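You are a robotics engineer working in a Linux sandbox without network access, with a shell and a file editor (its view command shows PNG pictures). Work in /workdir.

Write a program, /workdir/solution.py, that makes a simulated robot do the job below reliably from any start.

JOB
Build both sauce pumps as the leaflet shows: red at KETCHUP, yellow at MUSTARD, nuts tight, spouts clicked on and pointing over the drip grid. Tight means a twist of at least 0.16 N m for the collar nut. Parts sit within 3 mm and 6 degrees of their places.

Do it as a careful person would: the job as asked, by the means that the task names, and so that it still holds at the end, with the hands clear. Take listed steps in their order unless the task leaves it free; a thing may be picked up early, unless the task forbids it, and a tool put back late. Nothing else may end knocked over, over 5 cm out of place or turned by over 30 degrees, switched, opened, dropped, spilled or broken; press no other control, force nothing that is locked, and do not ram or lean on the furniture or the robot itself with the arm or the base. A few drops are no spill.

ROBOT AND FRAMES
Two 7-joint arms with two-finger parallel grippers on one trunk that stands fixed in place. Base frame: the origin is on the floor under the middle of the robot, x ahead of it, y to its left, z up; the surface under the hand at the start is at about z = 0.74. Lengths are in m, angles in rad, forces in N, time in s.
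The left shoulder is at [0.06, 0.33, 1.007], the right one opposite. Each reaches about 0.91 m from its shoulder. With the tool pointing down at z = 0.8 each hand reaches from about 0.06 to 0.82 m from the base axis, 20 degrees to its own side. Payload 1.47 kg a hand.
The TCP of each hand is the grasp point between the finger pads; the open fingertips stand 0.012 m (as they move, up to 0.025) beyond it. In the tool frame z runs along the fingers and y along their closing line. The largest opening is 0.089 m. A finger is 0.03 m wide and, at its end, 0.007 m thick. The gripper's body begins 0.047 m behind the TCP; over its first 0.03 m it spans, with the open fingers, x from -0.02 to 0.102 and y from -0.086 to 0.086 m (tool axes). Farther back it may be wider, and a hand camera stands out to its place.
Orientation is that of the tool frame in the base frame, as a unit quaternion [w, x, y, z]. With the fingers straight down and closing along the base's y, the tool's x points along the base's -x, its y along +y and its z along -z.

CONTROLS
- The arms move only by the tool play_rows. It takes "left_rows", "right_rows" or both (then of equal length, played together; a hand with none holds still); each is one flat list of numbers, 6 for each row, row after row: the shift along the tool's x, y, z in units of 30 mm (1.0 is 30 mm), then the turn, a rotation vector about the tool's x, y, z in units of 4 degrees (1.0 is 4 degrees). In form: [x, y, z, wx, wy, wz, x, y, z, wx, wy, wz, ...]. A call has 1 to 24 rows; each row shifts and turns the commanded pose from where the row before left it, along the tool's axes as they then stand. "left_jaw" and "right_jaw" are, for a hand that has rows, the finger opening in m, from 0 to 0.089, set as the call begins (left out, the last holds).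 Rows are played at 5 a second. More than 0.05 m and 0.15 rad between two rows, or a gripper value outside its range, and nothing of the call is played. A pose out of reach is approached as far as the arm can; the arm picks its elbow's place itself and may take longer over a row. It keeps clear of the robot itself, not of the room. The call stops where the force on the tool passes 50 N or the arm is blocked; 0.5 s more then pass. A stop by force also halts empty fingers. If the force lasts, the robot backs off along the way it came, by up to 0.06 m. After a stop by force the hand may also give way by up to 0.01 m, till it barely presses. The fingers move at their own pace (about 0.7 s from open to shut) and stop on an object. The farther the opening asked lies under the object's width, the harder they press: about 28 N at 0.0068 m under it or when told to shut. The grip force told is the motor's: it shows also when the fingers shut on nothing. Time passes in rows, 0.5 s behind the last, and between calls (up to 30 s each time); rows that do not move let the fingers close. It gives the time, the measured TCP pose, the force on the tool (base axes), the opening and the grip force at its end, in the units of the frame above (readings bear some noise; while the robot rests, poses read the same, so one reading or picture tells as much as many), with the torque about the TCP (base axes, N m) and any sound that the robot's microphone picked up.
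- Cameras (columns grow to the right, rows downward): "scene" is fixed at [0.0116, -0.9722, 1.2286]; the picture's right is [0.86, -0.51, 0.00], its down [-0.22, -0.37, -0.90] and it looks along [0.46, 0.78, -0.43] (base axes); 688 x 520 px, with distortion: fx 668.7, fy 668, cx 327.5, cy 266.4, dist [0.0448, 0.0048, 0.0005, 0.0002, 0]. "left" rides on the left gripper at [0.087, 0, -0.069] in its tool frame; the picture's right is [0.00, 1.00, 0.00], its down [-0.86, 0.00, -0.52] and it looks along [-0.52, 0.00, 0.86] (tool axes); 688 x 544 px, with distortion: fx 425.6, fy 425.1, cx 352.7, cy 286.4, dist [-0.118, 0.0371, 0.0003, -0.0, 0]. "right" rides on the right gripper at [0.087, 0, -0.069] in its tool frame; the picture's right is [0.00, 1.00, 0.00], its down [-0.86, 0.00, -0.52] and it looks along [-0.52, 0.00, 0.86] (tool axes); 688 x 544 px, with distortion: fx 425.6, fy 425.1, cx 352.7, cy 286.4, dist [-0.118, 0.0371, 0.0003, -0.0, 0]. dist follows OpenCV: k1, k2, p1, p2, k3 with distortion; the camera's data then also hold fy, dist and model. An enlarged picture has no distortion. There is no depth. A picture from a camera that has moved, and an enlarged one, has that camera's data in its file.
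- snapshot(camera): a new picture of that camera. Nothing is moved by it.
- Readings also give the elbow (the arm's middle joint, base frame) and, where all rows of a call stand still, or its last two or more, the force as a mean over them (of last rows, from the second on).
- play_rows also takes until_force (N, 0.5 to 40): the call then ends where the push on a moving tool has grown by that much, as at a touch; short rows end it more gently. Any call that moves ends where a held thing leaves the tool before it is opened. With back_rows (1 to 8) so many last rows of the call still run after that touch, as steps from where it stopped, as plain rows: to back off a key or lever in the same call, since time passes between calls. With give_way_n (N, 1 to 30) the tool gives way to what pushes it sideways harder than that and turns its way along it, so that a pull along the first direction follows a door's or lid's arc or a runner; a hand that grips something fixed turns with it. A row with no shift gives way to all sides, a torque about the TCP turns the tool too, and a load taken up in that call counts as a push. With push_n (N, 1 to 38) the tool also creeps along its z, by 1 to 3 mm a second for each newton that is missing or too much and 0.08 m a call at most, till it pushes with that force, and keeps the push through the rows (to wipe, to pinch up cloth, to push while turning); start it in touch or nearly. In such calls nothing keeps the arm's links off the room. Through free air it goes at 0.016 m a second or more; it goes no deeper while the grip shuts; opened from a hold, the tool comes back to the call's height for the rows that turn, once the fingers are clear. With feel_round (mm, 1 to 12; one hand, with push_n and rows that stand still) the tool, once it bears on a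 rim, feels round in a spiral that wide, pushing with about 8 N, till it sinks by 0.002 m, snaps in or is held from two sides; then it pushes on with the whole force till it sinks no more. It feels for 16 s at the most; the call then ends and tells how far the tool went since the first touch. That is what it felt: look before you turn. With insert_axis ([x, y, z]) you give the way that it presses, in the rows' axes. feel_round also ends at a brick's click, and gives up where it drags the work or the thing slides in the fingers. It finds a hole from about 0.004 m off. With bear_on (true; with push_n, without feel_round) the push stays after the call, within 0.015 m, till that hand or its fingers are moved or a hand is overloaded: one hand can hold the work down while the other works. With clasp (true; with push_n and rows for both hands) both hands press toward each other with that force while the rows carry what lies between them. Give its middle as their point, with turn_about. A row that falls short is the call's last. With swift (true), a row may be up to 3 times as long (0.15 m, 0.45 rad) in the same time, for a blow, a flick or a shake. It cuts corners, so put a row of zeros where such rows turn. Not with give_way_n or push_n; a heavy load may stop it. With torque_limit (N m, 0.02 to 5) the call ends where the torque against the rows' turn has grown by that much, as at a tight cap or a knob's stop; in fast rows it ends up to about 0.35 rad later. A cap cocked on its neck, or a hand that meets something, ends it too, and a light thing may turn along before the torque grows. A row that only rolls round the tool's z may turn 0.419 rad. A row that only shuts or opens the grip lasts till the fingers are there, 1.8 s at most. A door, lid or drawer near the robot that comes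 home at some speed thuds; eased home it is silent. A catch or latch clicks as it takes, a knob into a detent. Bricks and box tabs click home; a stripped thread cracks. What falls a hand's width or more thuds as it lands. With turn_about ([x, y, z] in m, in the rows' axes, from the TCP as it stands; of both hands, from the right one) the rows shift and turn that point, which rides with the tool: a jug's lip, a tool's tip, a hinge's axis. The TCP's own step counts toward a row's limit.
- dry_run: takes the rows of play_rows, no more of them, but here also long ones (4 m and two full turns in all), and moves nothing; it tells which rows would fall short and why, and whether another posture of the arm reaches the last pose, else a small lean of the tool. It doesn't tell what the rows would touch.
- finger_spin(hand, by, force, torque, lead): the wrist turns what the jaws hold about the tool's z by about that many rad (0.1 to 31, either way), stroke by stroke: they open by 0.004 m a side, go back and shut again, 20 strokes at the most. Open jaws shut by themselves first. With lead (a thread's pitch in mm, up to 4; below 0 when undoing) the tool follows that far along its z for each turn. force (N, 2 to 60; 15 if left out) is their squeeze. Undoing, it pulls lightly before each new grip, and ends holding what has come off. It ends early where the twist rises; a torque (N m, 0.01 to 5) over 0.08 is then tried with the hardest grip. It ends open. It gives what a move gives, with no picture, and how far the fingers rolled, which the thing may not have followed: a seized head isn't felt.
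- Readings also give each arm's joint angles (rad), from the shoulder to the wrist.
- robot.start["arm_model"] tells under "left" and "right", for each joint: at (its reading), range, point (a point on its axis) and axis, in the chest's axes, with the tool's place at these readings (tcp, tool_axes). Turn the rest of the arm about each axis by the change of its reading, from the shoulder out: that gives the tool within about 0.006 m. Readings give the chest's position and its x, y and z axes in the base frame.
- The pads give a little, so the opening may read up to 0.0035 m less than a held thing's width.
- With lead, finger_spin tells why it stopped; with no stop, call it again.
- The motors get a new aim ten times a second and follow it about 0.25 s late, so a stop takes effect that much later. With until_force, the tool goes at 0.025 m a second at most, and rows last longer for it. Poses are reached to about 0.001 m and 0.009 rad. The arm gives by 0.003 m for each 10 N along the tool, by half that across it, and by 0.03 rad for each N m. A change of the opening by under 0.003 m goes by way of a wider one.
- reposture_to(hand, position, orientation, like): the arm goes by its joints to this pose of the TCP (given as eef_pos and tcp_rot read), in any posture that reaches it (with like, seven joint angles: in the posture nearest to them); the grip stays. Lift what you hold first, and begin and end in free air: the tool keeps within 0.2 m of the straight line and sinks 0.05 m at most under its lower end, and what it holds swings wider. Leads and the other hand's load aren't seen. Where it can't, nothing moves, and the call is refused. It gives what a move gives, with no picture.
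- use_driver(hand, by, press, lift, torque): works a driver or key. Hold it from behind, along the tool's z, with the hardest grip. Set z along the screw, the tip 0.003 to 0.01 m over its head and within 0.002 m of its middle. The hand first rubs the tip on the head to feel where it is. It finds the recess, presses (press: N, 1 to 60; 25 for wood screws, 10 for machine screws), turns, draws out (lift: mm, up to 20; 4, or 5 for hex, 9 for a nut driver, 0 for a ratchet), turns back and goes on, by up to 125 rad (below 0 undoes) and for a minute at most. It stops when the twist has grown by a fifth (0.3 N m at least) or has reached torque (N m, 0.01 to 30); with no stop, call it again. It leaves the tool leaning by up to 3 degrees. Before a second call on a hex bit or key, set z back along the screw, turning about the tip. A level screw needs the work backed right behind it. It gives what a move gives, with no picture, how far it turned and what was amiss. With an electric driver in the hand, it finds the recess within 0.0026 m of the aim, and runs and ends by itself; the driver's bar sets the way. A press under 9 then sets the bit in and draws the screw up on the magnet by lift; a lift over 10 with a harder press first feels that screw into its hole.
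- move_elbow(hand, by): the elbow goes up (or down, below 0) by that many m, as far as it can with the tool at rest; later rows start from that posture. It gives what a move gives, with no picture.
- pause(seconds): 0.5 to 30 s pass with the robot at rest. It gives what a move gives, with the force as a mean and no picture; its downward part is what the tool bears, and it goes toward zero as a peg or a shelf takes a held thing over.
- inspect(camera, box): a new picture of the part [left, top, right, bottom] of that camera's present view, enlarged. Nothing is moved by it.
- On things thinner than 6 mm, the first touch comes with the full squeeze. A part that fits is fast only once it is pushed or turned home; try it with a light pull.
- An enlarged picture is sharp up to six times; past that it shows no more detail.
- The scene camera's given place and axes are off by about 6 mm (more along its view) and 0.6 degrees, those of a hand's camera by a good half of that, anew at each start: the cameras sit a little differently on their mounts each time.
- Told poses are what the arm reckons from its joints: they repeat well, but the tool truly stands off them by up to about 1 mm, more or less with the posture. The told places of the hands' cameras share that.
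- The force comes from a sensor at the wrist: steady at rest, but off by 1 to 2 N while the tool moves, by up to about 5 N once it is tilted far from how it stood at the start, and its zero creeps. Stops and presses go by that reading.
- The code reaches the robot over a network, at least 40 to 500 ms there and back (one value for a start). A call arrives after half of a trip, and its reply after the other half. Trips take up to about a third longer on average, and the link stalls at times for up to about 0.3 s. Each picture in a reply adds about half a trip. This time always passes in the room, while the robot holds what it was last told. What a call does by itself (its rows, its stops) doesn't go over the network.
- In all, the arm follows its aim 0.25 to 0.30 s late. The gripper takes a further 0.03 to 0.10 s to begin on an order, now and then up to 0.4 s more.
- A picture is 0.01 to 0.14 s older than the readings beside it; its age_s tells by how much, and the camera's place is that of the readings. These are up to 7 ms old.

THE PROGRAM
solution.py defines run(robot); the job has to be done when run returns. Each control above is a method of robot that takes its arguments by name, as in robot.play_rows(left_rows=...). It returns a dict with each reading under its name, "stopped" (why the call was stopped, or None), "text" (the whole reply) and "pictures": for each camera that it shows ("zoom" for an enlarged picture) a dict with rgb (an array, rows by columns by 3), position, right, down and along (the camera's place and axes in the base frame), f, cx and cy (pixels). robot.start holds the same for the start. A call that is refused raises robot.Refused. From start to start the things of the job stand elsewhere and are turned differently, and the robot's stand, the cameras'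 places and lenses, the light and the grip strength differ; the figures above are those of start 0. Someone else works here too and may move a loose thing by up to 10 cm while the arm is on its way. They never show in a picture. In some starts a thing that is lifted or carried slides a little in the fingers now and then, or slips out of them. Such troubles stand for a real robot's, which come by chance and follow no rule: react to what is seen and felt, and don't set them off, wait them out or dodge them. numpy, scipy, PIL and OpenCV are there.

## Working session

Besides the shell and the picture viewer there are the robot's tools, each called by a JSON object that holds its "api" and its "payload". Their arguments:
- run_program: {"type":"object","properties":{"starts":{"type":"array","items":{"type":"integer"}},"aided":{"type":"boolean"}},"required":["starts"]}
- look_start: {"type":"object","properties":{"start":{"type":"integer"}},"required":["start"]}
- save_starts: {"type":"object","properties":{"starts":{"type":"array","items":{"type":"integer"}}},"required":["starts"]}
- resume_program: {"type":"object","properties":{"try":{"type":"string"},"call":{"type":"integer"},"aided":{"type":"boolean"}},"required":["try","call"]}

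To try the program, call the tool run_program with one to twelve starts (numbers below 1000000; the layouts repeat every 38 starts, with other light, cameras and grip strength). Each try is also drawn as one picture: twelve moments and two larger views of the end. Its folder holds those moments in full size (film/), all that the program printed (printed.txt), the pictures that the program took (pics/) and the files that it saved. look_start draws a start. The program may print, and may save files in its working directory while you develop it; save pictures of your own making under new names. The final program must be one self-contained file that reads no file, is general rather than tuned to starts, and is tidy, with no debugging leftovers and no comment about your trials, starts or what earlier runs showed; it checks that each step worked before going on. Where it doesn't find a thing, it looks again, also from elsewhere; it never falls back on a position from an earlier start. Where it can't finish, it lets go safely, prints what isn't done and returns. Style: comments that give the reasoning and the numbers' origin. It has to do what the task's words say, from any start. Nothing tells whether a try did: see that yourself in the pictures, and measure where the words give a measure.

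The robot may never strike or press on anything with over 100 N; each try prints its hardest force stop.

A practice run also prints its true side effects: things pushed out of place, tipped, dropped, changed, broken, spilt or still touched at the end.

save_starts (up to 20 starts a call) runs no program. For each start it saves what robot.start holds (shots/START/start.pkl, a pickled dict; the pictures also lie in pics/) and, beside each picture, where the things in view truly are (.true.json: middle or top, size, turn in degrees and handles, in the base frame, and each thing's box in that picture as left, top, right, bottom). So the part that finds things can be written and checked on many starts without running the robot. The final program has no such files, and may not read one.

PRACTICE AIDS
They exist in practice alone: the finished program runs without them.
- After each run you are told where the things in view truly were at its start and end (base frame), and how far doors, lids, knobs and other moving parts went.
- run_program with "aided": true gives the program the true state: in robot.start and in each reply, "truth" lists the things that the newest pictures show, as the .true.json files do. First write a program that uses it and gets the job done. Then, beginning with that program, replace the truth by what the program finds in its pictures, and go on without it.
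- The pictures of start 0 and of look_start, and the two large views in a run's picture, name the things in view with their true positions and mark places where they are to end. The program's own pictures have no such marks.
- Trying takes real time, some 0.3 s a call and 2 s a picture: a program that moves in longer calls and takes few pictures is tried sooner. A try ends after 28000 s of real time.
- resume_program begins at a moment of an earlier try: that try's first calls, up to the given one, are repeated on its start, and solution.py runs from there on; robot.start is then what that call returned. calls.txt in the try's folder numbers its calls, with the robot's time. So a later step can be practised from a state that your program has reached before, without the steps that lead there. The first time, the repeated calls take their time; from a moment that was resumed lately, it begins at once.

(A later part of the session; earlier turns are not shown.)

View /workdir/v/a.png

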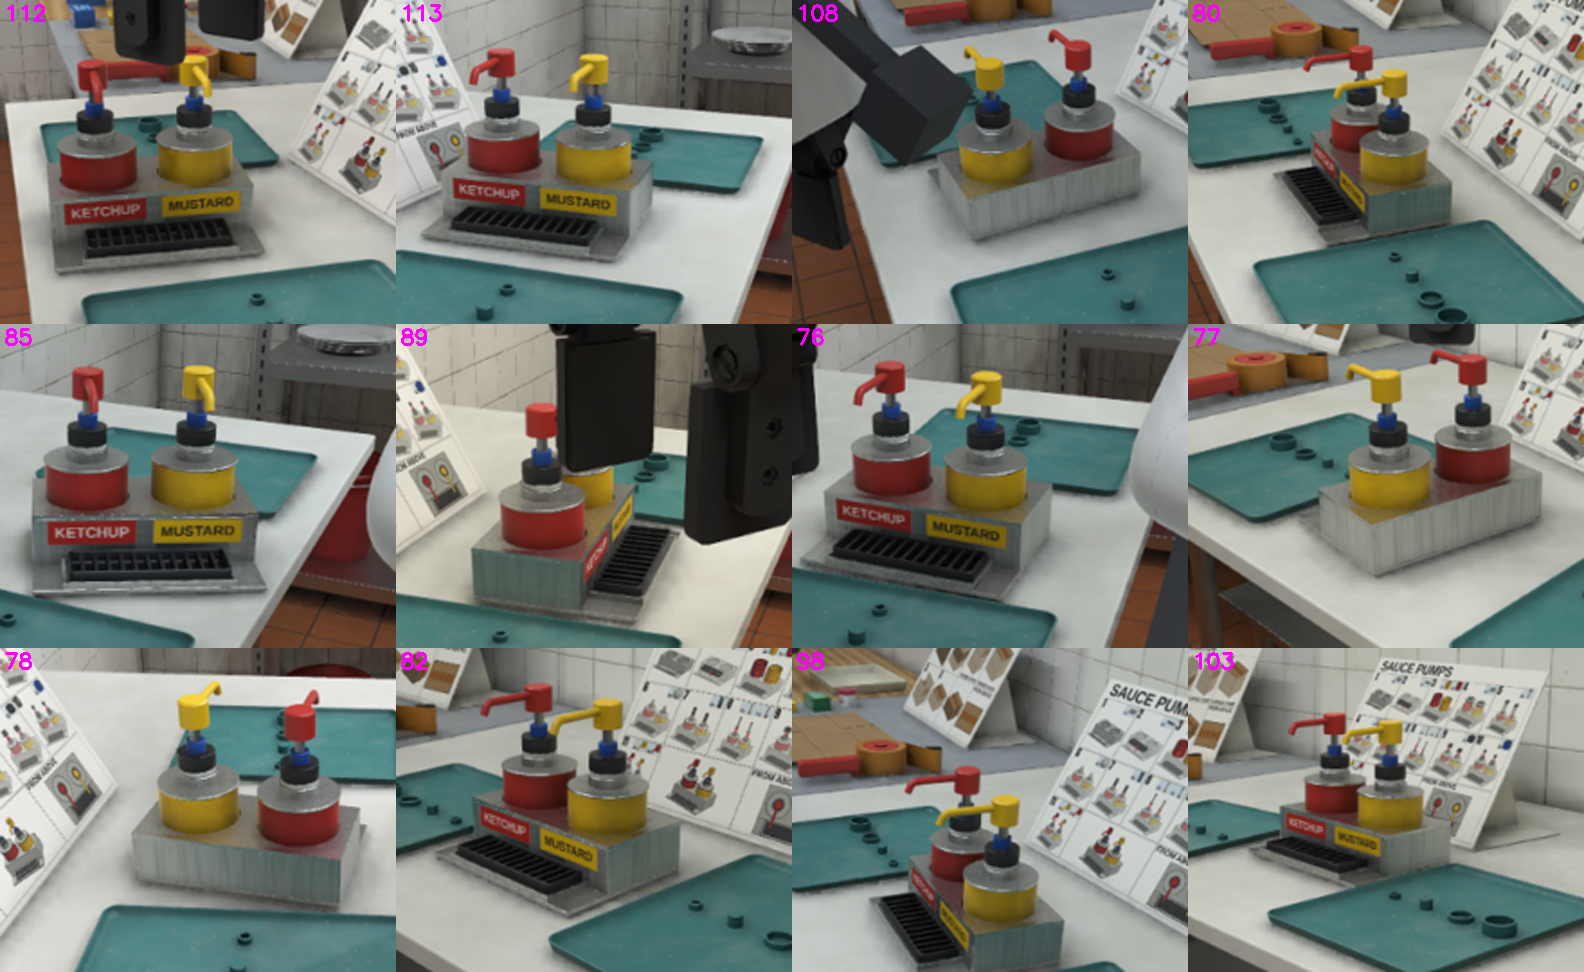

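```bash
cd /workdir && ls && wc -l src/*.py && cat dev/mk.sh && grep -n "def tighten" -A75 src/*.py | head -150
```

```text
__pycache__
dev
log.txt
mont.py
pics
runs
shots
solution.py
src
src_bak_0330
src_bak_0600
src_bak_0700
src_bak_0810
src_bak_1050
src_bak_1205
start0
tmp.png
v
   146 src/a_base.py
   182 src/b_shapes.py
   238 src/c_vision.py
   121 src/d_plan.py
   248 src/e1_bench.py
   212 src/e2_fallen.py
   230 src/f_hand.py
   253 src/g_planner.py
   307 src/h_work.py
   544 src/i_job.py
  2481 total
#!/bin/bash
# mk.sh [resume-state-path] [experiment-file] | final
cd /workdir
if [ "$1" = final ]; then cat src/*.py | grep -v '#DBG$' > solution.py
else cat src/*.py $2 > solution.py; [ -n "$1" ] && sed -i "s|^RESUME = None|RESUME = '/workdir/$1'|" solution.py; fi
python3 -m py_compile solution.py && wc -l solution.py
src/i_job.py:415:    def tighten(self, pump):
src/i_job.py-416-        """Run the nut down its three turns lightly, then press and turn until it has taken the
src/i_job.py-417-        twist three times.  A leaning or far-stretched arm can't keep the hardest push."""
src/i_job.py-418-        nut = pump.parts['nut']
src/i_job.py-419-        hand, poses = self.strokes(nut)
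src/i_job.py-420-        start, foot, angles = poses[0], nut.pose.p[2], 0.14 * np.arange(1, len(poses))
src/i_job.py-421-        log('NUT', hand.side, start, angles[-1])  #DBG
src/i_job.py-422-        self.go(hand, start.shifted(0.055 * UP), 0.029)  # over the plunger's rod
src/i_job.py-423-        hand.move(start.shifted(0.012 * UP))
src/i_job.py-424-        turned, pressed, push = 0.0, 0, 33 if tilt_of(start) > 0.05 else 36
src/i_job.py-425-        for _ in range(24):
src/i_job.py-426-            hover = start.shifted((foot - nut.pose.p[2] + 0.008) * UP)
src/i_job.py-427-            for _ in range(2):  # coming off the nut may be told as losing it, which stops the move
src/i_job.py-428-                back = (hover.yaw - hand.target.yaw + 0.5) % (2 * np.pi) - 0.5
src/i_job.py-429-                way_back = np.linspace(back, 0, int(abs(back) / 0.13) + 2)
src/i_job.py-430-                hand.follow([hover.turned(-a * UP, nut.pose.p) for a in way_back])
src/i_job.py-431-                if not hand.stopped:
src/i_job.py-432-                    break
src/i_job.py-433-            if foot > NUT_HOME + NUT_PITCH * (turned > 5 * np.pi):
src/i_job.py-434-                foot, _ = self.twist(hand, hover, 12, angles)
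src/i_job.py-435-                turned += angles[-1]
src/i_job.py-436-                continue
src/i_job.py-437-            foot, felt = self.twist(hand, hover, push, 0.04 * np.arange(1, 9), 3 - pressed)
src/i_job.py-438-            push = push if len(felt) == 3 - pressed else max(push - 3, 30)
src/i_job.py-439-            pressed += sum(twist > TIGHT for twist in felt)
src/i_job.py-440-            if pressed == 3:
src/i_job.py-441-                break
src/i_job.py-442-        hand.move(hand.target.shifted(0.055 * UP))
src/i_job.py-443-        nut.pose = nut.pose.at_height(foot)
src/i_job.py-444-        if pressed < 3:
src/i_job.py-445-            raise Setback('the nut does not come tight')
src/i_job.py-446-        nut.pose = nut.pose.at_height(NUT_HOME)
src/i_job.py-447-        pump.parts['tight nut'] = nut
src/i_job.py-448-        self.measure(hand, nut, hand.pose.R)
src/i_job.py-449-        log('  off the well', ((nut.pose.p - self.seat('jar', pump, 0).p) * 1e3).round(1))  #DBG
src/i_job.py-450-
src/i_job.py-451-    # Going on after a setback.
src/i_job.py-452-
src/i_job.py-453-    def empty_hands(self):
src/i_job.py-454-        for hand in self.hands:
src/i_job.py-455-            if hand.has_lost_hold():
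src/i_job.py-456-                hand.thing, self.last_seen = None, hand.pose.p
src/i_job.py-457-                hand.move(hand.target.shifted(0.03 * UP))
src/i_job.py-458-            if hand.thing:
src/i_job.py-459-                opening = GRIPS[hand.thing.kind].openings[-1] * MM
src/i_job.py-460-                hand.thing.pose = hand.pose @ hand.hold
src/i_job.py-461-                for spot in self.planner.spots(hand.thing, hand.pose.p):
src/i_job.py-462-                    spin = self.planner.best_spin(hand, hand.thing, spot, hand.hold.inverse(), opening)[1]
src/i_job.py-463-                    if spin is not None:
src/i_job.py-464-                        self.set_down(hand, spot.pose @ spun(spin), opening)
src/i_job.py-465-                        break
src/i_job.py-466-
src/i_job.py-467-    def recover(self):
src/i_job.py-468-        self.empty_hands()
src/i_job.py-469-        if self.last_seen is not None:
src/i_job.py-470-            near, self.last_seen = self.last_seen, None
src/i_job.py-471-            self.search(near)
src/i_job.py-472-
src/i_job.py-473-    def achieve(self, name, pump):
src/i_job.py-474-        """Repeat a step until the pump has that part.  A round may only clear the way."""
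src/i_job.py-475-        log(f'STEP {name} {pump.colour} c{CALLS[0]} cpu {time.process_time():.0f} wall {time.time() - T0:.0f}'); checkpoint(self)  #DBG
src/i_job.py-476-        setbacks = 0
src/i_job.py-477-        for _ in range(15):
src/i_job.py-478-            if time.time() - T0 > 3200 and setbacks: break  #DBG
src/i_job.py-479-            if name in pump.parts or setbacks >= PATIENCE:
src/i_job.py-480-                break
src/i_job.py-481-            try:
src/i_job.py-482-                self.recover()
src/i_job.py-483-                if name in STEPS:
src/i_job.py-484-                    self.fit_part(name, pump)
src/i_job.py-485-                else:
src/i_job.py-486-                    self.tighten(pump)
src/i_job.py-487-            except Setback as setback:
src/i_job.py-488-                log('SETBACK', setback)  #DBG
src/i_job.py-489-                print(f'{name} of the {pump.colour} pump: {setback}')
src/i_job.py-490-                setbacks += 3 if isinstance(setback, Impasse) else 1
```

```bash
cd /workdir && sed -n 355,415p src/i_job.py && sed -n 490,545p src/i_job.py && grep -n "TIGHT\b\|NUT_HOME\|NUT_PITCH" src/*.py | head
```

```text
        if not route:
            reachable = self.planner.route(thing, Place(thing.pose), None)
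            return self.relay(thing if reachable else self.planner.blocker(thing) or thing, pump)
        log(f'ROUTE {thing}', thing.pose, route.hand.side, route.grasp, f'cost {route.cost:.2f} opening {route.opening}')  #DBG
        hand, sighted = route.hand, self.sight_seat(kind, pump, route)
        try:
            self.pick(thing, route)
            self.insert(pump, route, sighted)
        except Slip:  # over its seat it may have dropped home, but a spout would not be clicked on
            if kind == 'spout' or apart((hand.pose @ hand.hold).p, self.goal(kind, pump).pose.p) > 0.03:
                raise
        self.let_go(hand, route.opening)
        self.accept(hand, thing, pump)

    # The collar nut.  The cylinder is not keyed to the lid and turns along unless it is pressed
    # down, and the nut slides in a grip from 20 N on.  So the fingertips turn it from on top.

    def strokes(self, nut):
        """A hand, and the longest clockwise run of poses in which its fingertips stand on the nut."""
        top = nut.pose @ (nut.shape.height * UP)
        for tilt in (0.0, 0.1, 0.2, 0.3, 0.45):
            for hand in sorted(self.hands, key=lambda h: apart(h.shoulder, top)):
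                room, runs = self.planner.room(hand, 0.029, nut, nut.pose), [[]]
                for heading in hand.bearing(top) + np.arange(1.7, -1.7, -0.14):
                    R = aim(heading, tilt)
                    pose = Pose(top - R @ [-0.015 * (tilt > 0), 0, fingertip(0.029)], R)
                    if hand.reaches(pose.shifted(0.01 * UP)) and room(pose) > 0.005:
                        runs[-1].append(pose)
                    else:
                        runs.append([])
                if max(map(len, runs)) > 10:
                    return hand, max(runs, key=len)
        raise Setback('no hand has room to turn the nut')

    def twist(self, hand, start, push, angles, legs=1):
        """One stroke under a push, through these angles so many times over.
        Gives the nut's height at its end, and the twists felt after the legs."""
        idle = hand.force, hand.moment
        if not hand.lower(start.shifted(-0.02 * UP), 3.0):
            raise Setback('the fingertips did not find the nut')
        touch, felt = hand.target, []
        for force in [*range(12, push, 12), push, push]:
            # A push bends the arm outward; give way by its 1.3 N/mm so as not to shove the stand.
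            sideways_force = (hand.force - idle[0]) * [1, 1, 0]
            hand.follow([hand.target.shifted(np.clip(sideways_force / 1300, -0.004, 0.004))], still=2, push_n=force)
        tips = np.array([-0.015 * (start.R[2, 0] > 0.05), 0, fingertip(hand.width)])
        while len(felt) < legs and not hand.stopped:
            hand.follow([hand.target.turned(-a * UP, hand.target @ tips) for a in angles], still=0, push_n=push)
            felt.append(hand.torque_about(hand.pose @ tips, *idle)[2])
        foot = (hand.pose @ tips)[2] - SHAPES['nut'].height
        log(f'  stroke foot {foot:.4f} twist', *np.round(felt, 2), push, 'STOPPED' * bool(hand.stopped))  #DBG
        if hand.stopped:  # the arm has backed off by itself, so the last reading tells nothing
            felt, end = felt[:-1], hand.pose
        else:  # the push has taken the command about 0.7 mm deeper for each newton; unbend the same way
            hand.target = hand.target.shifted(-0.0007 * push * UP)
            end = touch.turned(-legs * angles[-1] * UP, touch @ tips)
        hand.follow(between(hand.target, end, 0.01), still=0)
        hand.move(end.shifted(0.01 * UP))
        return foot, felt

    def tighten(self, pump):
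                setbacks += 3 if isinstance(setback, Impasse) else 1
        if name not in pump.parts:
            raise Setback(f'gave up on the {name} of the {pump.colour} pump')

    def steps(self):
        """The leaflet's steps as (name, pump).  The pumps share the grid."""
        for kind in STEPS:
            for pump in self.pumps[:1] if kind == 'grid' else self.pumps:
                yield from [(kind, pump)] + [('tight nut', pump)] * (kind == 'nut')

    def build(self):
        if not self.pumps:
            self.take_stock()
            if self.bench.missing():
                self.search()
            if not self.bench.all('stand'):
                raise Setback('the stand was not found')
            self.read_labels()
        for name, pump in self.steps():
            self.achieve(name, pump)


def checkpoint(job):  #DBG
    plain = lambda t: dict(kind=t.kind, p=t.pose.p, R=t.pose.R, colour=t.colour, pump=t.pump and t.pump.colour, solids=[(s.pose.p, s.pose.R, s.half, s.is_round) for s in t.shape.solids] if t.kind in ('tray', 'leaflet') else None)  #DBG
    pickle.dump(dict(calls=CALLS[0], things=[plain(t) for t in job.bench.things], pumps=[(p.colour, p.x, list(p.parts)) for p in job.pumps], mounts=[h.mount for h in job.hands], parked=[h.side for h in job.parked]), open(f'state{CALLS[0]}.pkl', 'wb'))  #DBG
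def restore(job, S):  #DBG
    CALLS[0] = S['calls']; job.pumps = [Pump(c, x) for c, x, _ in S['pumps']]; job.parked = [h for h in job.hands if h.side in S['parked']]  #DBG
    for h, m in zip(job.hands, S['mounts']): h.mount = m  #DBG
    for d in S['things']:  #DBG
        t = Thing(d['kind'], Pose(d['p'], d['R']), d['colour'], d['solids'] and Shape([Solid(Pose(p, R), h, r) for p, R, h, r in d['solids']], [])); job.bench.things.append(t)  #DBG
        if t.kind == 'tray': t.shape = tray(int(np.sign(t.shape.solids[8].pose.p[0])))  #DBG
        for p, (_, _, names) in zip(job.pumps, S['pumps']):  #DBG
            if d['pump'] == p.colour: t.pump = p; p.parts.update({n: t for n in names if n.split()[-1] == t.kind})  #DBG
RESUME = None  #DBG
def run(robot):
    if RESUME:  #DBG
        robot.start = pickle.load(open(RESUME.rsplit('/', 1)[0] + '/start.pkl', 'rb'))  #DBG
    pickle.dump(dict(robot.start), open('start.pkl', 'wb'))  #DBG
    job = Job(robot)
    if RESUME:  #DBG
        restore(job, pickle.load(open(RESUME, 'rb'))); r = job.hands[0].call('pause', seconds=0.5); job.hands[1].read(r)  #DBG
    try:
        job.build()
        print('Both pumps are built.')
    except Setback as setback:
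        undone = [f'{name} ({pump.colour} pump)' for name, pump in job.steps() if name not in pump.parts]
        print(f'Stopped: {setback}.  Not done: {", ".join(undone) or "everything"}.')
    except Exception: log(traceback.format_exc()); return  #DBG
    try:
        job.empty_hands()
        for hand in job.hands:
            job.park(hand)
    except Setback as setback:
        print(f'The hands are not put away: {setback}.')
    log('END', [list(p.parts) for p in job.pumps], f'cpu {time.process_time():.0f}')  #DBG
src/i_job.py:21:NUT_HOME = TABLE + 0.1295  # the nut's foot once it is screwed down
src/i_job.py:22:NUT_PITCH = 0.002
src/i_job.py:24:TIGHT = 0.18               # N m; the task's 0.16 and the wrist sensor's noise
src/i_job.py:433:            if foot > NUT_HOME + NUT_PITCH * (turned > 5 * np.pi):
src/i_job.py:439:            pressed += sum(twist > TIGHT for twist in felt)
src/i_job.py:446:        nut.pose = nut.pose.at_height(NUT_HOME)
```

```bash
cd /workdir && ls runs | tail -15 && grep -n "NUT\|twist\|stroke" runs/042_start103/log.txt | head -80
```

```text
040_start36
040_start37
041_start32
042_start103
042_start108
042_start112
042_start113
042_start76
042_start77
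042_start78
042_start80
042_start82
042_start85
042_start89
042_start98
543:NUT right [747.2 -95.1 921.6 y59.6 t11.5] 1.54
553:  stroke foot 0.8742 twist -0.02 12 
561:  stroke foot 0.8735 twist -0.02 12 
569:  stroke foot 0.8730 twist -0.03 12 
577:  stroke foot 0.8724 twist 0.01 12 
585:  stroke foot 0.8717 twist -0.0 12 
593:  stroke foot 0.8714 twist 0.01 12 
601:  stroke foot 0.8714 twist 0.01 12 
609:  stroke foot 0.8705 twist -0.02 12 
617:  stroke foot 0.8706 twist -0.01 12 
625:  stroke foot 0.8693 twist -0.0 12 
636:  stroke foot 0.8699 twist 0.01 -0.04 33 STOPPED
644:  stroke foot 0.8691 twist -0.0 12 
656:  stroke foot 0.8681 twist -0.0 0.0 -0.01 30 
669:  stroke foot 0.8681 twist 0.14 0.16 0.15 30 
682:  stroke foot 0.8682 twist 0.18 0.15 0.14 30 
695:  stroke foot 0.8681 twist 0.18 0.12 0.23 30 
707:  stroke foot 0.8680 twist 0.18 0.15 30 
717:  stroke foot 0.8682 twist 0.17 30 
727:  stroke foot 0.8678 twist 0.16 30 
738:  stroke foot 0.8677 twist 0.16 30 
749:  stroke foot 0.8681 twist 0.17 30 
760:  stroke foot 0.8681 twist 0.16 30 
771:  stroke foot 0.8680 twist 0.16 30 
781:  stroke foot 0.8678 twist 0.17 30 
786:NUT right [746.0 -94.5 914.4 y67.6 t11.5] 1.6800000000000002
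797:  stroke foot 0.8687 twist 0.23 -0.03 33 STOPPED
808:  stroke foot 0.8680 twist 0.22 0.16 30 
819:  stroke foot 0.8677 twist 0.16 30 
829:  stroke foot 0.8678 twist 0.18 30 
839:  stroke foot 0.8680 twist 0.17 30 
849:  stroke foot 0.8679 twist 0.16 30 
859:  stroke foot 0.8682 twist 0.17 30 
869:  stroke foot 0.8679 twist 0.16 30 
880:  stroke foot 0.8676 twist 0.16 30 
891:  stroke foot 0.8678 twist 0.16 30 
901:  stroke foot 0.8678 twist 0.16 30 
912:  stroke foot 0.8679 twist 0.15 30 
922:  stroke foot 0.8679 twist 0.14 30 
932:  stroke foot 0.8677 twist 0.14 30 
942:  stroke foot 0.8678 twist 0.15 30 
952:  stroke foot 0.8679 twist 0.17 30 
962:  stroke foot 0.8680 twist 0.16 30 
973:  stroke foot 0.8678 twist 0.16 30 
983:  stroke foot 0.8679 twist 0.22 30 
1030:NUT right [739.8 -223.4 919.1 y106.3 t0.0] 3.3600000000000003
1040:  stroke foot 0.8734 twist 0.02 12 
1049:  stroke foot 0.8724 twist 0.02 12 
1058:  stroke foot 0.8713 twist 0.04 12 
1067:  stroke foot 0.8700 twist 0.03 12 
1076:  stroke foot 0.8692 twist 0.0 12 
1089:  stroke foot 0.8682 twist 0.02 0.02 -0.04 36 
1102:  stroke foot 0.8684 twist 0.03 0.05 0.12 36 
1115:  stroke foot 0.8693 twist 0.2 0.24 -0.01 36 STOPPED
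1125:  stroke foot 0.8677 twist 0.22 33 
```

```bash
cd /workdir && sed -n 626,660p runs/042_start103/log.txt | cut -c1-330; echo; sed -n 787,810p runs/042_start103/log.txt | cut -c1-330; echo; sed -n 1103,1126p runs/042_start103/log.txt | cut -c1-330
```

```text
    c659 1268.6 r play rows=1 [753.4 -106.7 916.2 y-28.8 t11.8] w29.3 f [2.  1.4 5.5] mz-0.02 q3=-0.2 q7=0.8
    c660 1270.0 r play rows=2 [751.0 -108.5 921.7 y-28.7 t11.6] w28.8 f [0.7 1.7 0.2] mz-0.06 q3=-0.2 q7=0.8
    c661 1273.6 r play rows=14 [746.9 -95.9 923.7 y60.1 t11.6] w28.8 f [ 0.4  1.5 -0.6] mz-0.02 q3=0.2 q7=-0.8
    c662 1275.4 r play rows=6 force=3.0 [746.9 -95.8 916.4 y59.9 t11.6] w28.8 f [0.3 1.5 0.1] mz-0.03 q3=0.2 q7=-0.8 stopped in row 4 (right hand): the force on the tool changed by as much as was asked; the commanded pose now l
    c663 1276.9 r play rows=3 n=12 [748.4 -94.5 916.5 y60.0 t11.7] w29.3 f [-2.2 -0.7 10.7] mz-0.01 q3=0.2 q7=-0.8
    c664 1278.4 r play rows=3 n=24 [748.2 -94.3 916.2 y59.9 t12.0] w29.5 f [-4.2 -1.8 20.7] mz-0.03 q3=0.2 q7=-0.7
    c665 1279.9 r play rows=3 n=33 [747.9 -94.0 915.8 y59.8 t12.5] w30.4 f [-4.9 -1.5 30. ] mz-0.05 q3=0.2 q7=-0.7
    c666 1281.5 r play rows=3 n=33 [746.8 -94.0 915.9 y59.9 t13.1] w31.6 f [ 0.1  1.1 32.2] mz-0.05 q3=0.2 q7=-0.8
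    c667 1284.0 r play rows=8 n=33 [750.0 -95.0 915.9 y41.8 t13.3] w31.2 f [-1.1  1.7 33.5] mz-0.02 q3=0.1 q7=-0.4
    c668 1287.0 r play rows=8 n=33 [752.9 -98.2 916.7 y23.4 t13.9] w28.8 f [-0.3  1.5  0.6] mz-0.06 q3=-0.0 q7=-0.1 stops so far: 1 stopped in row 8 (right hand): the arm was blocked; the commanded pose is now the measured one
  stroke foot 0.8699 twist 0.01 -0.04 33 STOPPED
    c669 1288.0 r play rows=1 [753.0 -98.1 916.7 y23.3 t14.0] w28.8 f [0.1 1.4 0.8] mz-0.05 q3=-0.0 q7=-0.1 stops so far: 1 stopped in row 1 (right hand): the held thing left the tool; the commanded pose is now the measured one
    c670 1289.3 r play rows=2 [752.5 -98.2 926.1 y23.3 t14.0] w28.8 f [ 0.4  1.8 -0.4] mz-0.07 q3=-0.0 q7=-0.1 stops so far: 1
    c671 1291.8 r play rows=7 [747.2 -94.8 924.7 y59.8 t11.5] w28.8 f [ 0.5  1.9 -0.5] mz-0.03 q3=0.1 q7=-0.7 stops so far: 1
    c672 1293.4 r play rows=6 force=3.0 [746.9 -94.9 916.2 y59.7 t11.5] w28.8 f [0.5 1.6 0.3] mz-0.02 q3=0.1 q7=-0.7 stops so far: 1 stopped in row 4 (right hand): the force on the tool changed by as much as was asked; the commanded pose now l
    c673 1294.8 r play rows=3 n=12 [748.4 -94.2 915.7 y59.7 t11.6] w29.5 f [-4.  -0.7 10.4] mz-0.07 q3=0.1 q7=-0.7 stops so far: 1
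    c674 1296.3 r play rows=3 n=12 [747.2 -94.5 916.0 y59.8 t12.1] w29.3 f [ 1.1  2.1 11.1] mz-0.03 q3=0.1 q7=-0.7 stops so far: 1
    c675 1299.5 r play rows=11 n=12 [752.2 -106.8 915.8 y-28.6 t12.3] w30.0 f [ 4.8  3.  13.3] mz-0.06 q3=-0.2 q7=0.8 stops so far: 1
  stroke foot 0.8691 twist -0.0 12 
    c676 1300.8 r play rows=1 [752.3 -106.8 916.2 y-28.6 t11.9] w28.8 f [0.3 1.8 0.8] mz-0.07 q3=-0.2 q7=0.8 stops so far: 1 stopped in row 1 (right hand): the held thing left the tool; the commanded pose is now the measured one
    c677 1302.3 r play rows=2 [750.7 -108.1 925.6 y-28.4 t11.8] w28.8 f [ 0.3  1.4 -0.6] mz-0.05 q3=-0.2 q7=0.8 stops so far: 1
    c678 1305.9 r play rows=14 [747.8 -95.5 923.7 y59.7 t11.5] w28.8 f [ 0.4  1.5 -0.2] mz-0.03 q3=0.1 q7=-0.7 stops so far: 1
    c679 1307.6 r play rows=6 force=3.0 [747.4 -95.4 915.6 y59.5 t11.5] w28.8 f [0.6 1.7 0.4] mz-0.02 q3=0.1 q7=-0.7 stops so far: 1 stopped in row 4 (right hand): the force on the tool changed by as much as was asked; the commanded pose now l
    c680 1309.2 r play rows=3 n=12 [748.9 -93.6 915.7 y59.6 t11.6] w30.0 f [-3.1 -0.6 10.9] mz-0.04 q3=0.1 q7=-0.7 stops so far: 1
    c681 1310.7 r play rows=3 n=24 [748.7 -93.4 915.2 y59.7 t12.0] w30.0 f [-4.5 -0.4 20.7] mz-0.07 q3=0.1 q7=-0.7 stops so far: 1
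    c682 1312.2 r play rows=3 n=30 [748.2 -93.3 915.1 y59.7 t12.4] w30.8 f [-2.2  0.3 27.4] mz-0.06 q3=0.1 q7=-0.7 stops so far: 1
    c683 1313.7 r play rows=3 n=30 [747.8 -93.1 915.0 y59.6 t12.7] w31.2 f [-0.6  0.5 30. ] mz-0.05 q3=0.1 q7=-0.7 stops so far: 1
    c684 1316.2 r play rows=8 n=30 [750.9 -94.4 915.0 y41.8 t13.2] w30.8 f [-1.   1.5 30.1] mz-0.04 q3=0.1 q7=-0.4 stops so far: 1
    c685 1318.7 r play rows=8 n=30 [753.5 -96.6 915.1 y23.0 t13.6] w30.4 f [-0.3  1.5 30.6] mz-0.03 q3=-0.0 q7=-0.1 stops so far: 1
    c686 1321.2 r play rows=8 n=30 [754.8 -99.8 915.0 y4.8 t14.0] w30.8 f [ 1.8  1.6 31. ] mz-0.04 q3=-0.1 q7=0.2 stops so far: 1
  stroke foot 0.8681 twist -0.0 0.0 -0.01 30 
    c687 1322.7 r play rows=3 [756.7 -98.7 915.0 y4.7 t11.8] w30.0 f [-4.7 -0.7 12.9] mz-0.09 q3=-0.1 q7=0.2 stops so far: 1
    c688 1324.2 r play rows=2 [752.2 -101.3 915.3 y4.5 t11.0] w28.8 f [0.3 1.2 0.3] mz-0.04 q3=-0.1 q7=0.2 stops so far: 1 stopped in row 2 (right hand): the held thing left the tool; the commanded pose is now the measured one
    c689 1325.6 r play rows=2 [752.2 -103.1 925.7 y4.6 t11.4] w28.8 f [ 0.6  1.6 -0.3] mz-0.06 q3=-0.1 q7=0.2 stops so far: 1
    c690 1328.4 r play rows=10 [747.1 -95.2 922.1 y59.7 t11.6] w28.8 f [ 0.5  1.4 -0.2] mz-0.02 q3=0.1 q7=-0.7 stops so far: 1

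    c804 1527.9 r play rows=5 jaw=0.029 [736.3 -97.8 969.5 y67.4 t11.6] w28.8 f [ 0.5  1.7 -0.4] mz-0.02 q3=0.2 q7=-0.9 stops so far: 1
    c805 1529.5 r play rows=3 [746.5 -94.3 926.2 y67.4 t11.6] w28.8 f [ 0.6  1.8 -0.1] mz-0.01 q3=0.2 q7=-0.9 stops so far: 1
    c806 1531.0 r play rows=3 [746.6 -94.3 922.4 y67.4 t11.6] w28.8 f [ 0.7  2.2 -0.1] mz-0.01 q3=0.2 q7=-0.9 stops so far: 1
    c807 1532.7 r play rows=6 force=3.0 [746.6 -94.6 915.2 y67.4 t11.5] w28.8 f [0.9 1.7 0.3] mz0.00 q3=0.2 q7=-0.9 stops so far: 1 stopped in row 4 (right hand): the force on the tool changed by as much as was asked; the commanded pose now l
    c808 1534.2 r play rows=3 n=12 [747.1 -94.3 915.0 y67.4 t11.6] w29.3 f [-3.6 -0.7 11. ] mz-0.02 q3=0.2 q7=-0.9 stops so far: 1
    c809 1535.8 r play rows=3 n=24 [746.4 -94.1 914.8 y67.4 t12.0] w30.0 f [-4.7 -1.7 21.5] mz-0.01 q3=0.2 q7=-0.9 stops so far: 1
    c810 1537.3 r play rows=3 n=33 [745.5 -93.9 914.3 y67.6 t12.5] w31.2 f [-3.1 -0.3 30.3] mz-0.01 q3=0.2 q7=-0.9 stops so far: 1
    c811 1538.8 r play rows=3 n=33 [744.6 -93.6 914.3 y67.7 t12.9] w32.1 f [ 0.2  0.9 32.8] mz-0.02 q3=0.2 q7=-0.9 stops so far: 1
    c812 1541.3 r play rows=8 n=33 [747.4 -94.0 914.5 y50.1 t13.6] w31.2 f [-0.9  1.8 32.7] mz0.21 q3=0.1 q7=-0.6 stops so far: 1
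    c813 1544.3 r play rows=8 n=33 [750.7 -95.7 915.5 y31.8 t13.6] w28.8 f [-0.2  1.5  2.3] mz-0.04 q3=0.0 q7=-0.3 stops so far: 2 stopped in row 8 (right hand): the arm was blocked; the commanded pose is now the measured one
  stroke foot 0.8687 twist 0.23 -0.03 33 STOPPED
    c814 1545.3 r play rows=1 [750.8 -95.6 915.5 y31.7 t13.7] w28.8 f [0.8 1.8 1. ] mz-0.06 q3=0.0 q7=-0.2 stops so far: 2 stopped in row 1 (right hand): the held thing left the tool; the commanded pose is now the measured one
    c815 1546.6 r play rows=2 [750.8 -95.7 925.0 y31.7 t13.7] w28.8 f [ 0.8  1.4 -0.3] mz-0.04 q3=0.0 q7=-0.2 stops so far: 2
    c816 1548.8 r play rows=7 [746.1 -94.1 922.6 y67.5 t11.5] w28.8 f [0.5 1.9 0. ] mz-0.02 q3=0.2 q7=-0.9 stops so far: 2
    c817 1550.7 r play rows=6 force=3.0 [746.6 -94.6 915.2 y67.5 t11.5] w28.8 f [0.8 1.3 0.5] mz0.00 q3=0.2 q7=-0.9 stops so far: 2 stopped in row 5 (right hand): the force on the tool changed by as much as was asked; the commanded pose now l
    c818 1552.2 r play rows=3 n=12 [747.6 -94.5 915.1 y67.4 t11.5] w29.5 f [-3.7 -1.1 10.8] mz-0.03 q3=0.2 q7=-0.9 stops so far: 2
    c819 1553.8 r play rows=3 n=24 [746.7 -94.4 914.7 y67.5 t12.0] w30.0 f [-2.7 -0.3 20.3] mz-0.03 q3=0.2 q7=-0.9 stops so far: 2
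    c820 1555.3 r play rows=3 n=30 [746.2 -93.8 914.6 y67.6 t12.2] w30.4 f [-3.9 -0.7 28.4] mz-0.03 q3=0.2 q7=-0.9 stops so far: 2
    c821 1556.8 r play rows=3 n=30 [745.2 -94.1 914.5 y67.7 t12.6] w31.2 f [ 1.4  1.9 28.6] mz-0.04 q3=0.2 q7=-0.9 stops so far: 2
    c822 1559.3 r play rows=8 n=30 [747.6 -93.5 914.5 y50.1 t13.0] w30.8 f [-0.7  1.8 30.1] mz0.19 q3=0.1 q7=-0.6 stops so far: 2
    c823 1561.8 r play rows=8 n=30 [750.6 -95.9 914.8 y31.5 t13.5] w30.8 f [ 0.1  1.9 31.2] mz0.14 q3=0.0 q7=-0.3 stops so far: 2
  stroke foot 0.8680 twist 0.22 0.16 30 
    c824 1563.3 r play rows=3 [753.3 -94.6 914.6 y30.9 t11.4] w29.3 f [-6.3 -2.6 13.1] mz-0.07 q3=0.0 q7=-0.2 stops so far: 2
    c825 1564.6 r play rows=2 [751.8 -95.9 915.4 y30.9 t11.4] w28.8 f [1.3 2.5 2. ] mz-0.04 q3=0.0 q7=-0.2 stops so far: 2

    c1085 2046.3 r play rows=3 [740.3 -222.4 912.6 y51.4 t0.6] w29.3 f [ 0.   1.4 11.2] mz0.02 q3=0.0 q7=-0.7 stops so far: 2
    c1086 2047.8 r play rows=2 [739.6 -222.6 913.0 y51.3 t0.1] w28.8 f [1.2 1.6 0.3] mz-0.02 q3=0.0 q7=-0.7 stops so far: 2 stopped in row 2 (right hand): the held thing left the tool; the commanded pose is now the measured one
    c1087 2049.1 r play rows=2 [740.0 -224.1 922.9 y51.3 t0.1] w28.8 f [ 1.   1.1 -0.6] mz-0.02 q3=0.1 q7=-0.7 stops so far: 2
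    c1088 2052.0 r play rows=10 [740.2 -222.9 920.0 y106.5 t0.2] w28.8 f [ 1.3  1.3 -0.6] mz-0.01 q3=0.2 q7=-1.6 stops so far: 2
    c1089 2053.8 r play rows=6 force=3.0 [740.2 -223.0 912.8 y106.4 t0.2] w28.8 f [0.6 1.6 0.2] mz-0.02 q3=0.2 q7=-1.6 stops so far: 2 stopped in row 5 (right hand): the force on the tool changed by as much as was asked; the commanded pose now l
    c1090 2055.3 r play rows=3 n=12 [739.9 -222.9 912.7 y106.4 t0.4] w29.3 f [ 0.   1.1 10.3] mz-0.03 q3=0.2 q7=-1.6 stops so far: 2
    c1091 2056.8 r play rows=3 n=24 [739.7 -223.0 912.4 y106.3 t0.6] w30.0 f [-3.3  1.1 21.7] mz-0.02 q3=0.2 q7=-1.6 stops so far: 2
    c1092 2058.4 r play rows=3 n=36 [738.5 -222.9 911.9 y106.3 t1.4] w32.1 f [-4.6  0.1 33.2] mz-0.02 q3=0.2 q7=-1.6 stops so far: 2
    c1093 2059.8 r play rows=3 n=36 [737.1 -223.4 911.8 y106.3 t2.1] w32.3 f [-2.3  1.1 34.5] mz-0.04 q3=0.2 q7=-1.6 stops so far: 2
    c1094 2062.4 r play rows=8 n=36 [737.9 -222.4 911.6 y88.9 t2.4] w32.3 f [-2.1  1.3 36.4] mz0.19 q3=0.2 q7=-1.3 stops so far: 2
    c1095 2064.8 r play rows=8 n=36 [738.0 -220.7 911.7 y70.4 t2.7] w32.3 f [ 1.1  3.5 36.1] mz0.23 q3=0.1 q7=-1.0 stops so far: 2
    c1096 2067.8 r play rows=8 n=36 [739.9 -221.2 913.2 y52.1 t2.8] w29.3 f [0.5 1.  2.7] mz-0.02 q3=0.0 q7=-0.7 stops so far: 3 stopped in row 8 (right hand): the arm was blocked; the commanded pose is now the measured one
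  stroke foot 0.8693 twist 0.2 0.24 -0.01 36 STOPPED
    c1097 2068.8 r play rows=1 [740.4 -221.8 913.7 y52.1 t2.7] w28.8 f [1.  0.9 0.6] mz-0.02 q3=0.0 q7=-0.7 stops so far: 3 stopped in row 1 (right hand): the held thing left the tool; the commanded pose is now the measured one
    c1098 2070.1 r play rows=2 [740.0 -220.8 922.6 y52.1 t2.7] w28.8 f [ 1.1  1.7 -0.5] mz-0.03 q3=0.0 q7=-0.7 stops so far: 3
    c1099 2073.1 r play rows=10 [739.4 -223.3 920.7 y106.1 t0.3] w28.8 f [ 1.1  1.7 -0.8] mz-0.02 q3=0.2 q7=-1.6 stops so far: 3
    c1100 2074.8 r play rows=6 force=3.0 [739.6 -223.3 912.8 y106.0 t0.2] w28.8 f [1.1 1.6 0. ] mz-0.02 q3=0.2 q7=-1.6 stops so far: 3 stopped in row 4 (right hand): the force on the tool changed by as much as was asked; the commanded pose now l
    c1101 2076.5 r play rows=3 n=12 [739.9 -223.2 912.7 y106.0 t0.5] w29.5 f [-1.4  1.3 10.9] mz-0.01 q3=0.2 q7=-1.6 stops so far: 3
    c1102 2077.9 r play rows=3 n=24 [739.1 -223.3 912.4 y106.0 t0.9] w30.4 f [-3.3  0.7 22.3] mz-0.03 q3=0.2 q7=-1.6 stops so far: 3
    c1103 2079.4 r play rows=3 n=33 [737.8 -223.5 912.0 y105.9 t1.5] w31.6 f [-3.9  1.2 30.8] mz-0.04 q3=0.2 q7=-1.6 stops so far: 3
    c1104 2080.9 r play rows=3 n=33 [736.3 -224.0 911.5 y105.9 t2.3] w32.3 f [-0.2  1.  31.8] mz-0.04 q3=0.2 q7=-1.6 stops so far: 3
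    c1105 2083.5 r play rows=8 n=33 [736.4 -221.8 911.6 y88.5 t2.5] w31.6 f [-1.9  2.7 33.5] mz0.20 q3=0.2 q7=-1.3 stops so far: 3
  stroke foot 0.8677 twist 0.22 33 
    c1106 2084.9 r play rows=3 [739.5 -221.9 912.5 y88.2 t0.4] w29.3 f [-0.4  2.4  9.9] mz0.01 q3=0.2 q7=-1.3 stops so far: 3
```

```bash
cd /workdir && for d in runs/042_start*; do echo == $d; grep "NUT\|stroke foot.* 3[0-9] " $d/log.txt | cut -c1-100; done | grep -v "^$" | awk '/start103/{skip=1} /start108/{skip=0} !skip' | head -150
```

```text
== runs/042_start108
NUT right [642.6 -33.5 919.1 y124.3 t0.0] 3.3600000000000003
  stroke foot 0.8688 twist 0.03 0.04 0.03 36 
  stroke foot 0.8684 twist 0.04 0.03 0.19 36 
  stroke foot 0.8682 twist 0.26 0.24 36 
NUT right [521.8 -42.6 919.1 y129.3 t0.0] 3.3600000000000003
  stroke foot 0.8687 twist 0.03 0.03 0.02 36 
  stroke foot 0.8685 twist 0.03 0.03 0.17 36 
  stroke foot 0.8682 twist 0.22 0.31 0.24 36 
== runs/042_start112
NUT left [299.7 39.3 919.1 y46.9 t0.0] 3.3600000000000003
  stroke foot 0.8701 twist 0.05 0.05 0.05 36 
  stroke foot 0.8697 twist 0.03 0.04 0.04 36 
  stroke foot 0.8696 twist 0.05 0.04 -0.0 36 
  stroke foot 0.8690 twist 0.04 0.05 0.06 36 
  stroke foot 0.8688 twist 0.04 0.03 0.04 36 
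  stroke foot 0.8685 twist 0.03 0.1 0.26 36 
  stroke foot 0.8683 twist 0.26 0.3 36 
NUT left [420.3 32.6 919.1 y57.9 t0.0] 3.3600000000000003
  stroke foot 0.8690 twist 0.04 0.05 0.04 36 
  stroke foot 0.8687 twist 0.03 0.03 0.2 36 
  stroke foot 0.8684 twist 0.24 0.27 36 
== runs/042_start113
NUT right [733.8 -149.8 920.5 y87.3 t5.7] 2.66
  stroke foot 0.8690 twist 0.01 0.04 -0.07 33 
  stroke foot 0.8687 twist 0.01 0.04 0.02 33 
  stroke foot 0.8685 twist 0.04 0.06 0.19 33 
  stroke foot 0.8682 twist 0.19 0.23 33 
NUT right [612.3 -164.3 919.1 y114.1 t0.0] 3.3600000000000003
  stroke foot 0.8690 twist 0.03 0.04 0.03 36 
  stroke foot 0.8686 twist 0.04 0.04 0.1 36 
  stroke foot 0.8685 twist 0.25 0.32 0.33 36 
== runs/042_start76
NUT right [494.8 -78.1 919.1 y127.5 t0.0] 3.3600000000000003
  stroke foot 0.8696 twist 0.02 0.02 0.02 36 
  stroke foot 0.8694 twist 0.04 0.04 0.03 36 
  stroke foot 0.8691 twist 0.04 0.04 0.03 36 
  stroke foot 0.8688 twist 0.04 0.05 0.06 36 
  stroke foot 0.8687 twist 0.04 0.04 0.05 36 
  stroke foot 0.8680 twist 0.05 0.26 0.29 36 
  stroke foot 0.8681 twist 0.26 36 
NUT right [374.4 -71.8 919.1 y136.8 t0.0] 3.3600000000000003
  stroke foot 0.8685 twist 0.04 0.03 0.01 36 
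  stroke foot 0.8682 twist 0.02 0.04 0.15 36 
  stroke foot 0.8681 twist 0.24 0.19 0.24 36 
== runs/042_start77
NUT right [664.4 -191.4 919.1 y110.3 t0.0] 3.3600000000000003
  stroke foot 0.8692 twist 0.03 0.05 0.04 36 
  stroke foot 0.8687 twist 0.03 0.02 0.12 36 
  stroke foot 0.8686 twist 0.26 0.28 0.26 36 
NUT right [546.0 -174.8 919.1 y115.1 t0.0] 3.3600000000000003
  stroke foot 0.8689 twist 0.03 0.04 0.03 36 
  stroke foot 0.8687 twist 0.04 0.04 0.14 36 
  stroke foot 0.8687 twist 0.23 0.3 0.25 36 
== runs/042_start78
NUT left [481.3 27.4 919.1 y61.7 t0.0] 3.3600000000000003
  stroke foot 0.8690 twist 0.03 0.03 0.03 36 
  stroke foot 0.8691 twist 0.03 0.02 0.14 36 
  stroke foot 0.8694 twist 0.01 36 STOPPED
  stroke foot 0.8689 twist 0.27 0.23 0.24 33 
NUT left [600.1 7.9 919.1 y66.6 t0.0] 3.3600000000000003
  stroke foot 0.8693 twist 0.03 0.03 0.03 36 
  stroke foot 0.8690 twist 0.04 0.04 0.1 36 
  stroke foot 0.8688 twist 0.24 0.24 0.33 36 
== runs/042_start80
NUT right [680.3 -99.2 919.1 y117.8 t0.0] 3.3600000000000003
  stroke foot 0.8687 twist 0.05 0.04 0.05 36 
  stroke foot 0.8684 twist 0.04 -0.04 0.15 36 
  stroke foot 0.8683 twist 0.29 0.28 0.27 36 
NUT right [680.7 -220.1 919.1 y107.4 t0.0] 3.3600000000000003
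  stroke foot 0.8699 twist 0.05 0.04 0.05 36 
  stroke foot 0.8694 twist 0.04 0.04 0.05 36 
  stroke foot 0.8689 twist 0.04 0.05 0.04 36 
  stroke foot 0.8688 twist 0.04 0.05 0.05 36 
  stroke foot 0.8688 twist 0.04 0.05 0.04 36 
  stroke foot 0.8682 twist 0.06 0.21 0.26 36 
  stroke foot 0.8679 twist 0.28 36 
== runs/042_start82
NUT right [613.8 -118.1 919.1 y118.3 t0.0] 3.3600000000000003
  stroke foot 0.8687 twist 0.02 0.04 0.04 36 
  stroke foot 0.8672 twist 0.01 0.03 0.04 36 
  stroke foot 0.8683 twist 0.23 0.32 0.26 36 
NUT right [614.2 -239.5 919.1 y106.7 t0.0] 3.3600000000000003
  stroke foot 0.8694 twist 0.03 0.01 36 STOPPED
  stroke foot 0.8686 twist 0.04 0.05 0.06 33 
  stroke foot 0.8686 twist 0.04 0.13 0.17 33 
  stroke foot 0.8691 twist 33 STOPPED
  stroke foot 0.8682 twist 0.22 0.28 0.18 30 
  stroke foot 0.8684 twist 0.2 30 
== runs/042_start85
NUT right [522.0 -136.5 919.1 y120.1 t0.0] 3.3600000000000003
  stroke foot 0.8688 twist -0.01 0.05 0.05 36 
  stroke foot 0.8686 twist 0.04 0.06 0.13 36 
  stroke foot 0.8684 twist 0.26 0.34 0.33 36 
NUT right [416.7 -193.5 919.1 y118.3 t0.0] 3.3600000000000003
  stroke foot 0.8687 twist 0.03 0.03 0.03 36 
  stroke foot 0.8686 twist 0.03 0.04 0.14 36 
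  stroke foot 0.8684 twist 0.24 0.27 0.18 36 
  stroke foot 0.8682 twist 0.27 36 
== runs/042_start89
NUT right [579.5 -32.9 919.1 y127.2 t0.0] 3.3600000000000003
  stroke foot 0.8686 twist 0.03 0.02 0.03 36 
  stroke foot 0.8685 twist 0.02 0.02 0.17 36 
  stroke foot 0.8682 twist 0.25 0.28 0.24 36 
NUT right [590.4 -154.0 919.1 y115.7 t0.0] 3.3600000000000003
  stroke foot 0.8688 twist 0.03 0.04 0.04 36 
  stroke foot 0.8686 twist 0.03 0.04 0.1 36 
  stroke foot 0.8685 twist 0.28 0.23 0.24 36 
== runs/042_start98
NUT right [676.2 -142.1 919.1 y114.4 t0.0] 3.3600000000000003
  stroke foot 0.8690 twist 0.03 0.03 0.03 36 
  stroke foot 0.8687 twist 0.05 0.06 0.2 36 
  stroke foot 0.8682 twist 0.26 0.3 36 
NUT right [672.6 -261.9 919.1 y103.8 t0.0] 3.3600000000000003
  stroke foot 0.8690 twist 0.03 0.03 0.04 36 
  stroke foot 0.8687 twist 0.05 0.05 0.16 36 
  stroke foot 0.8685 twist 0.3 0.26 0.32 36 
```

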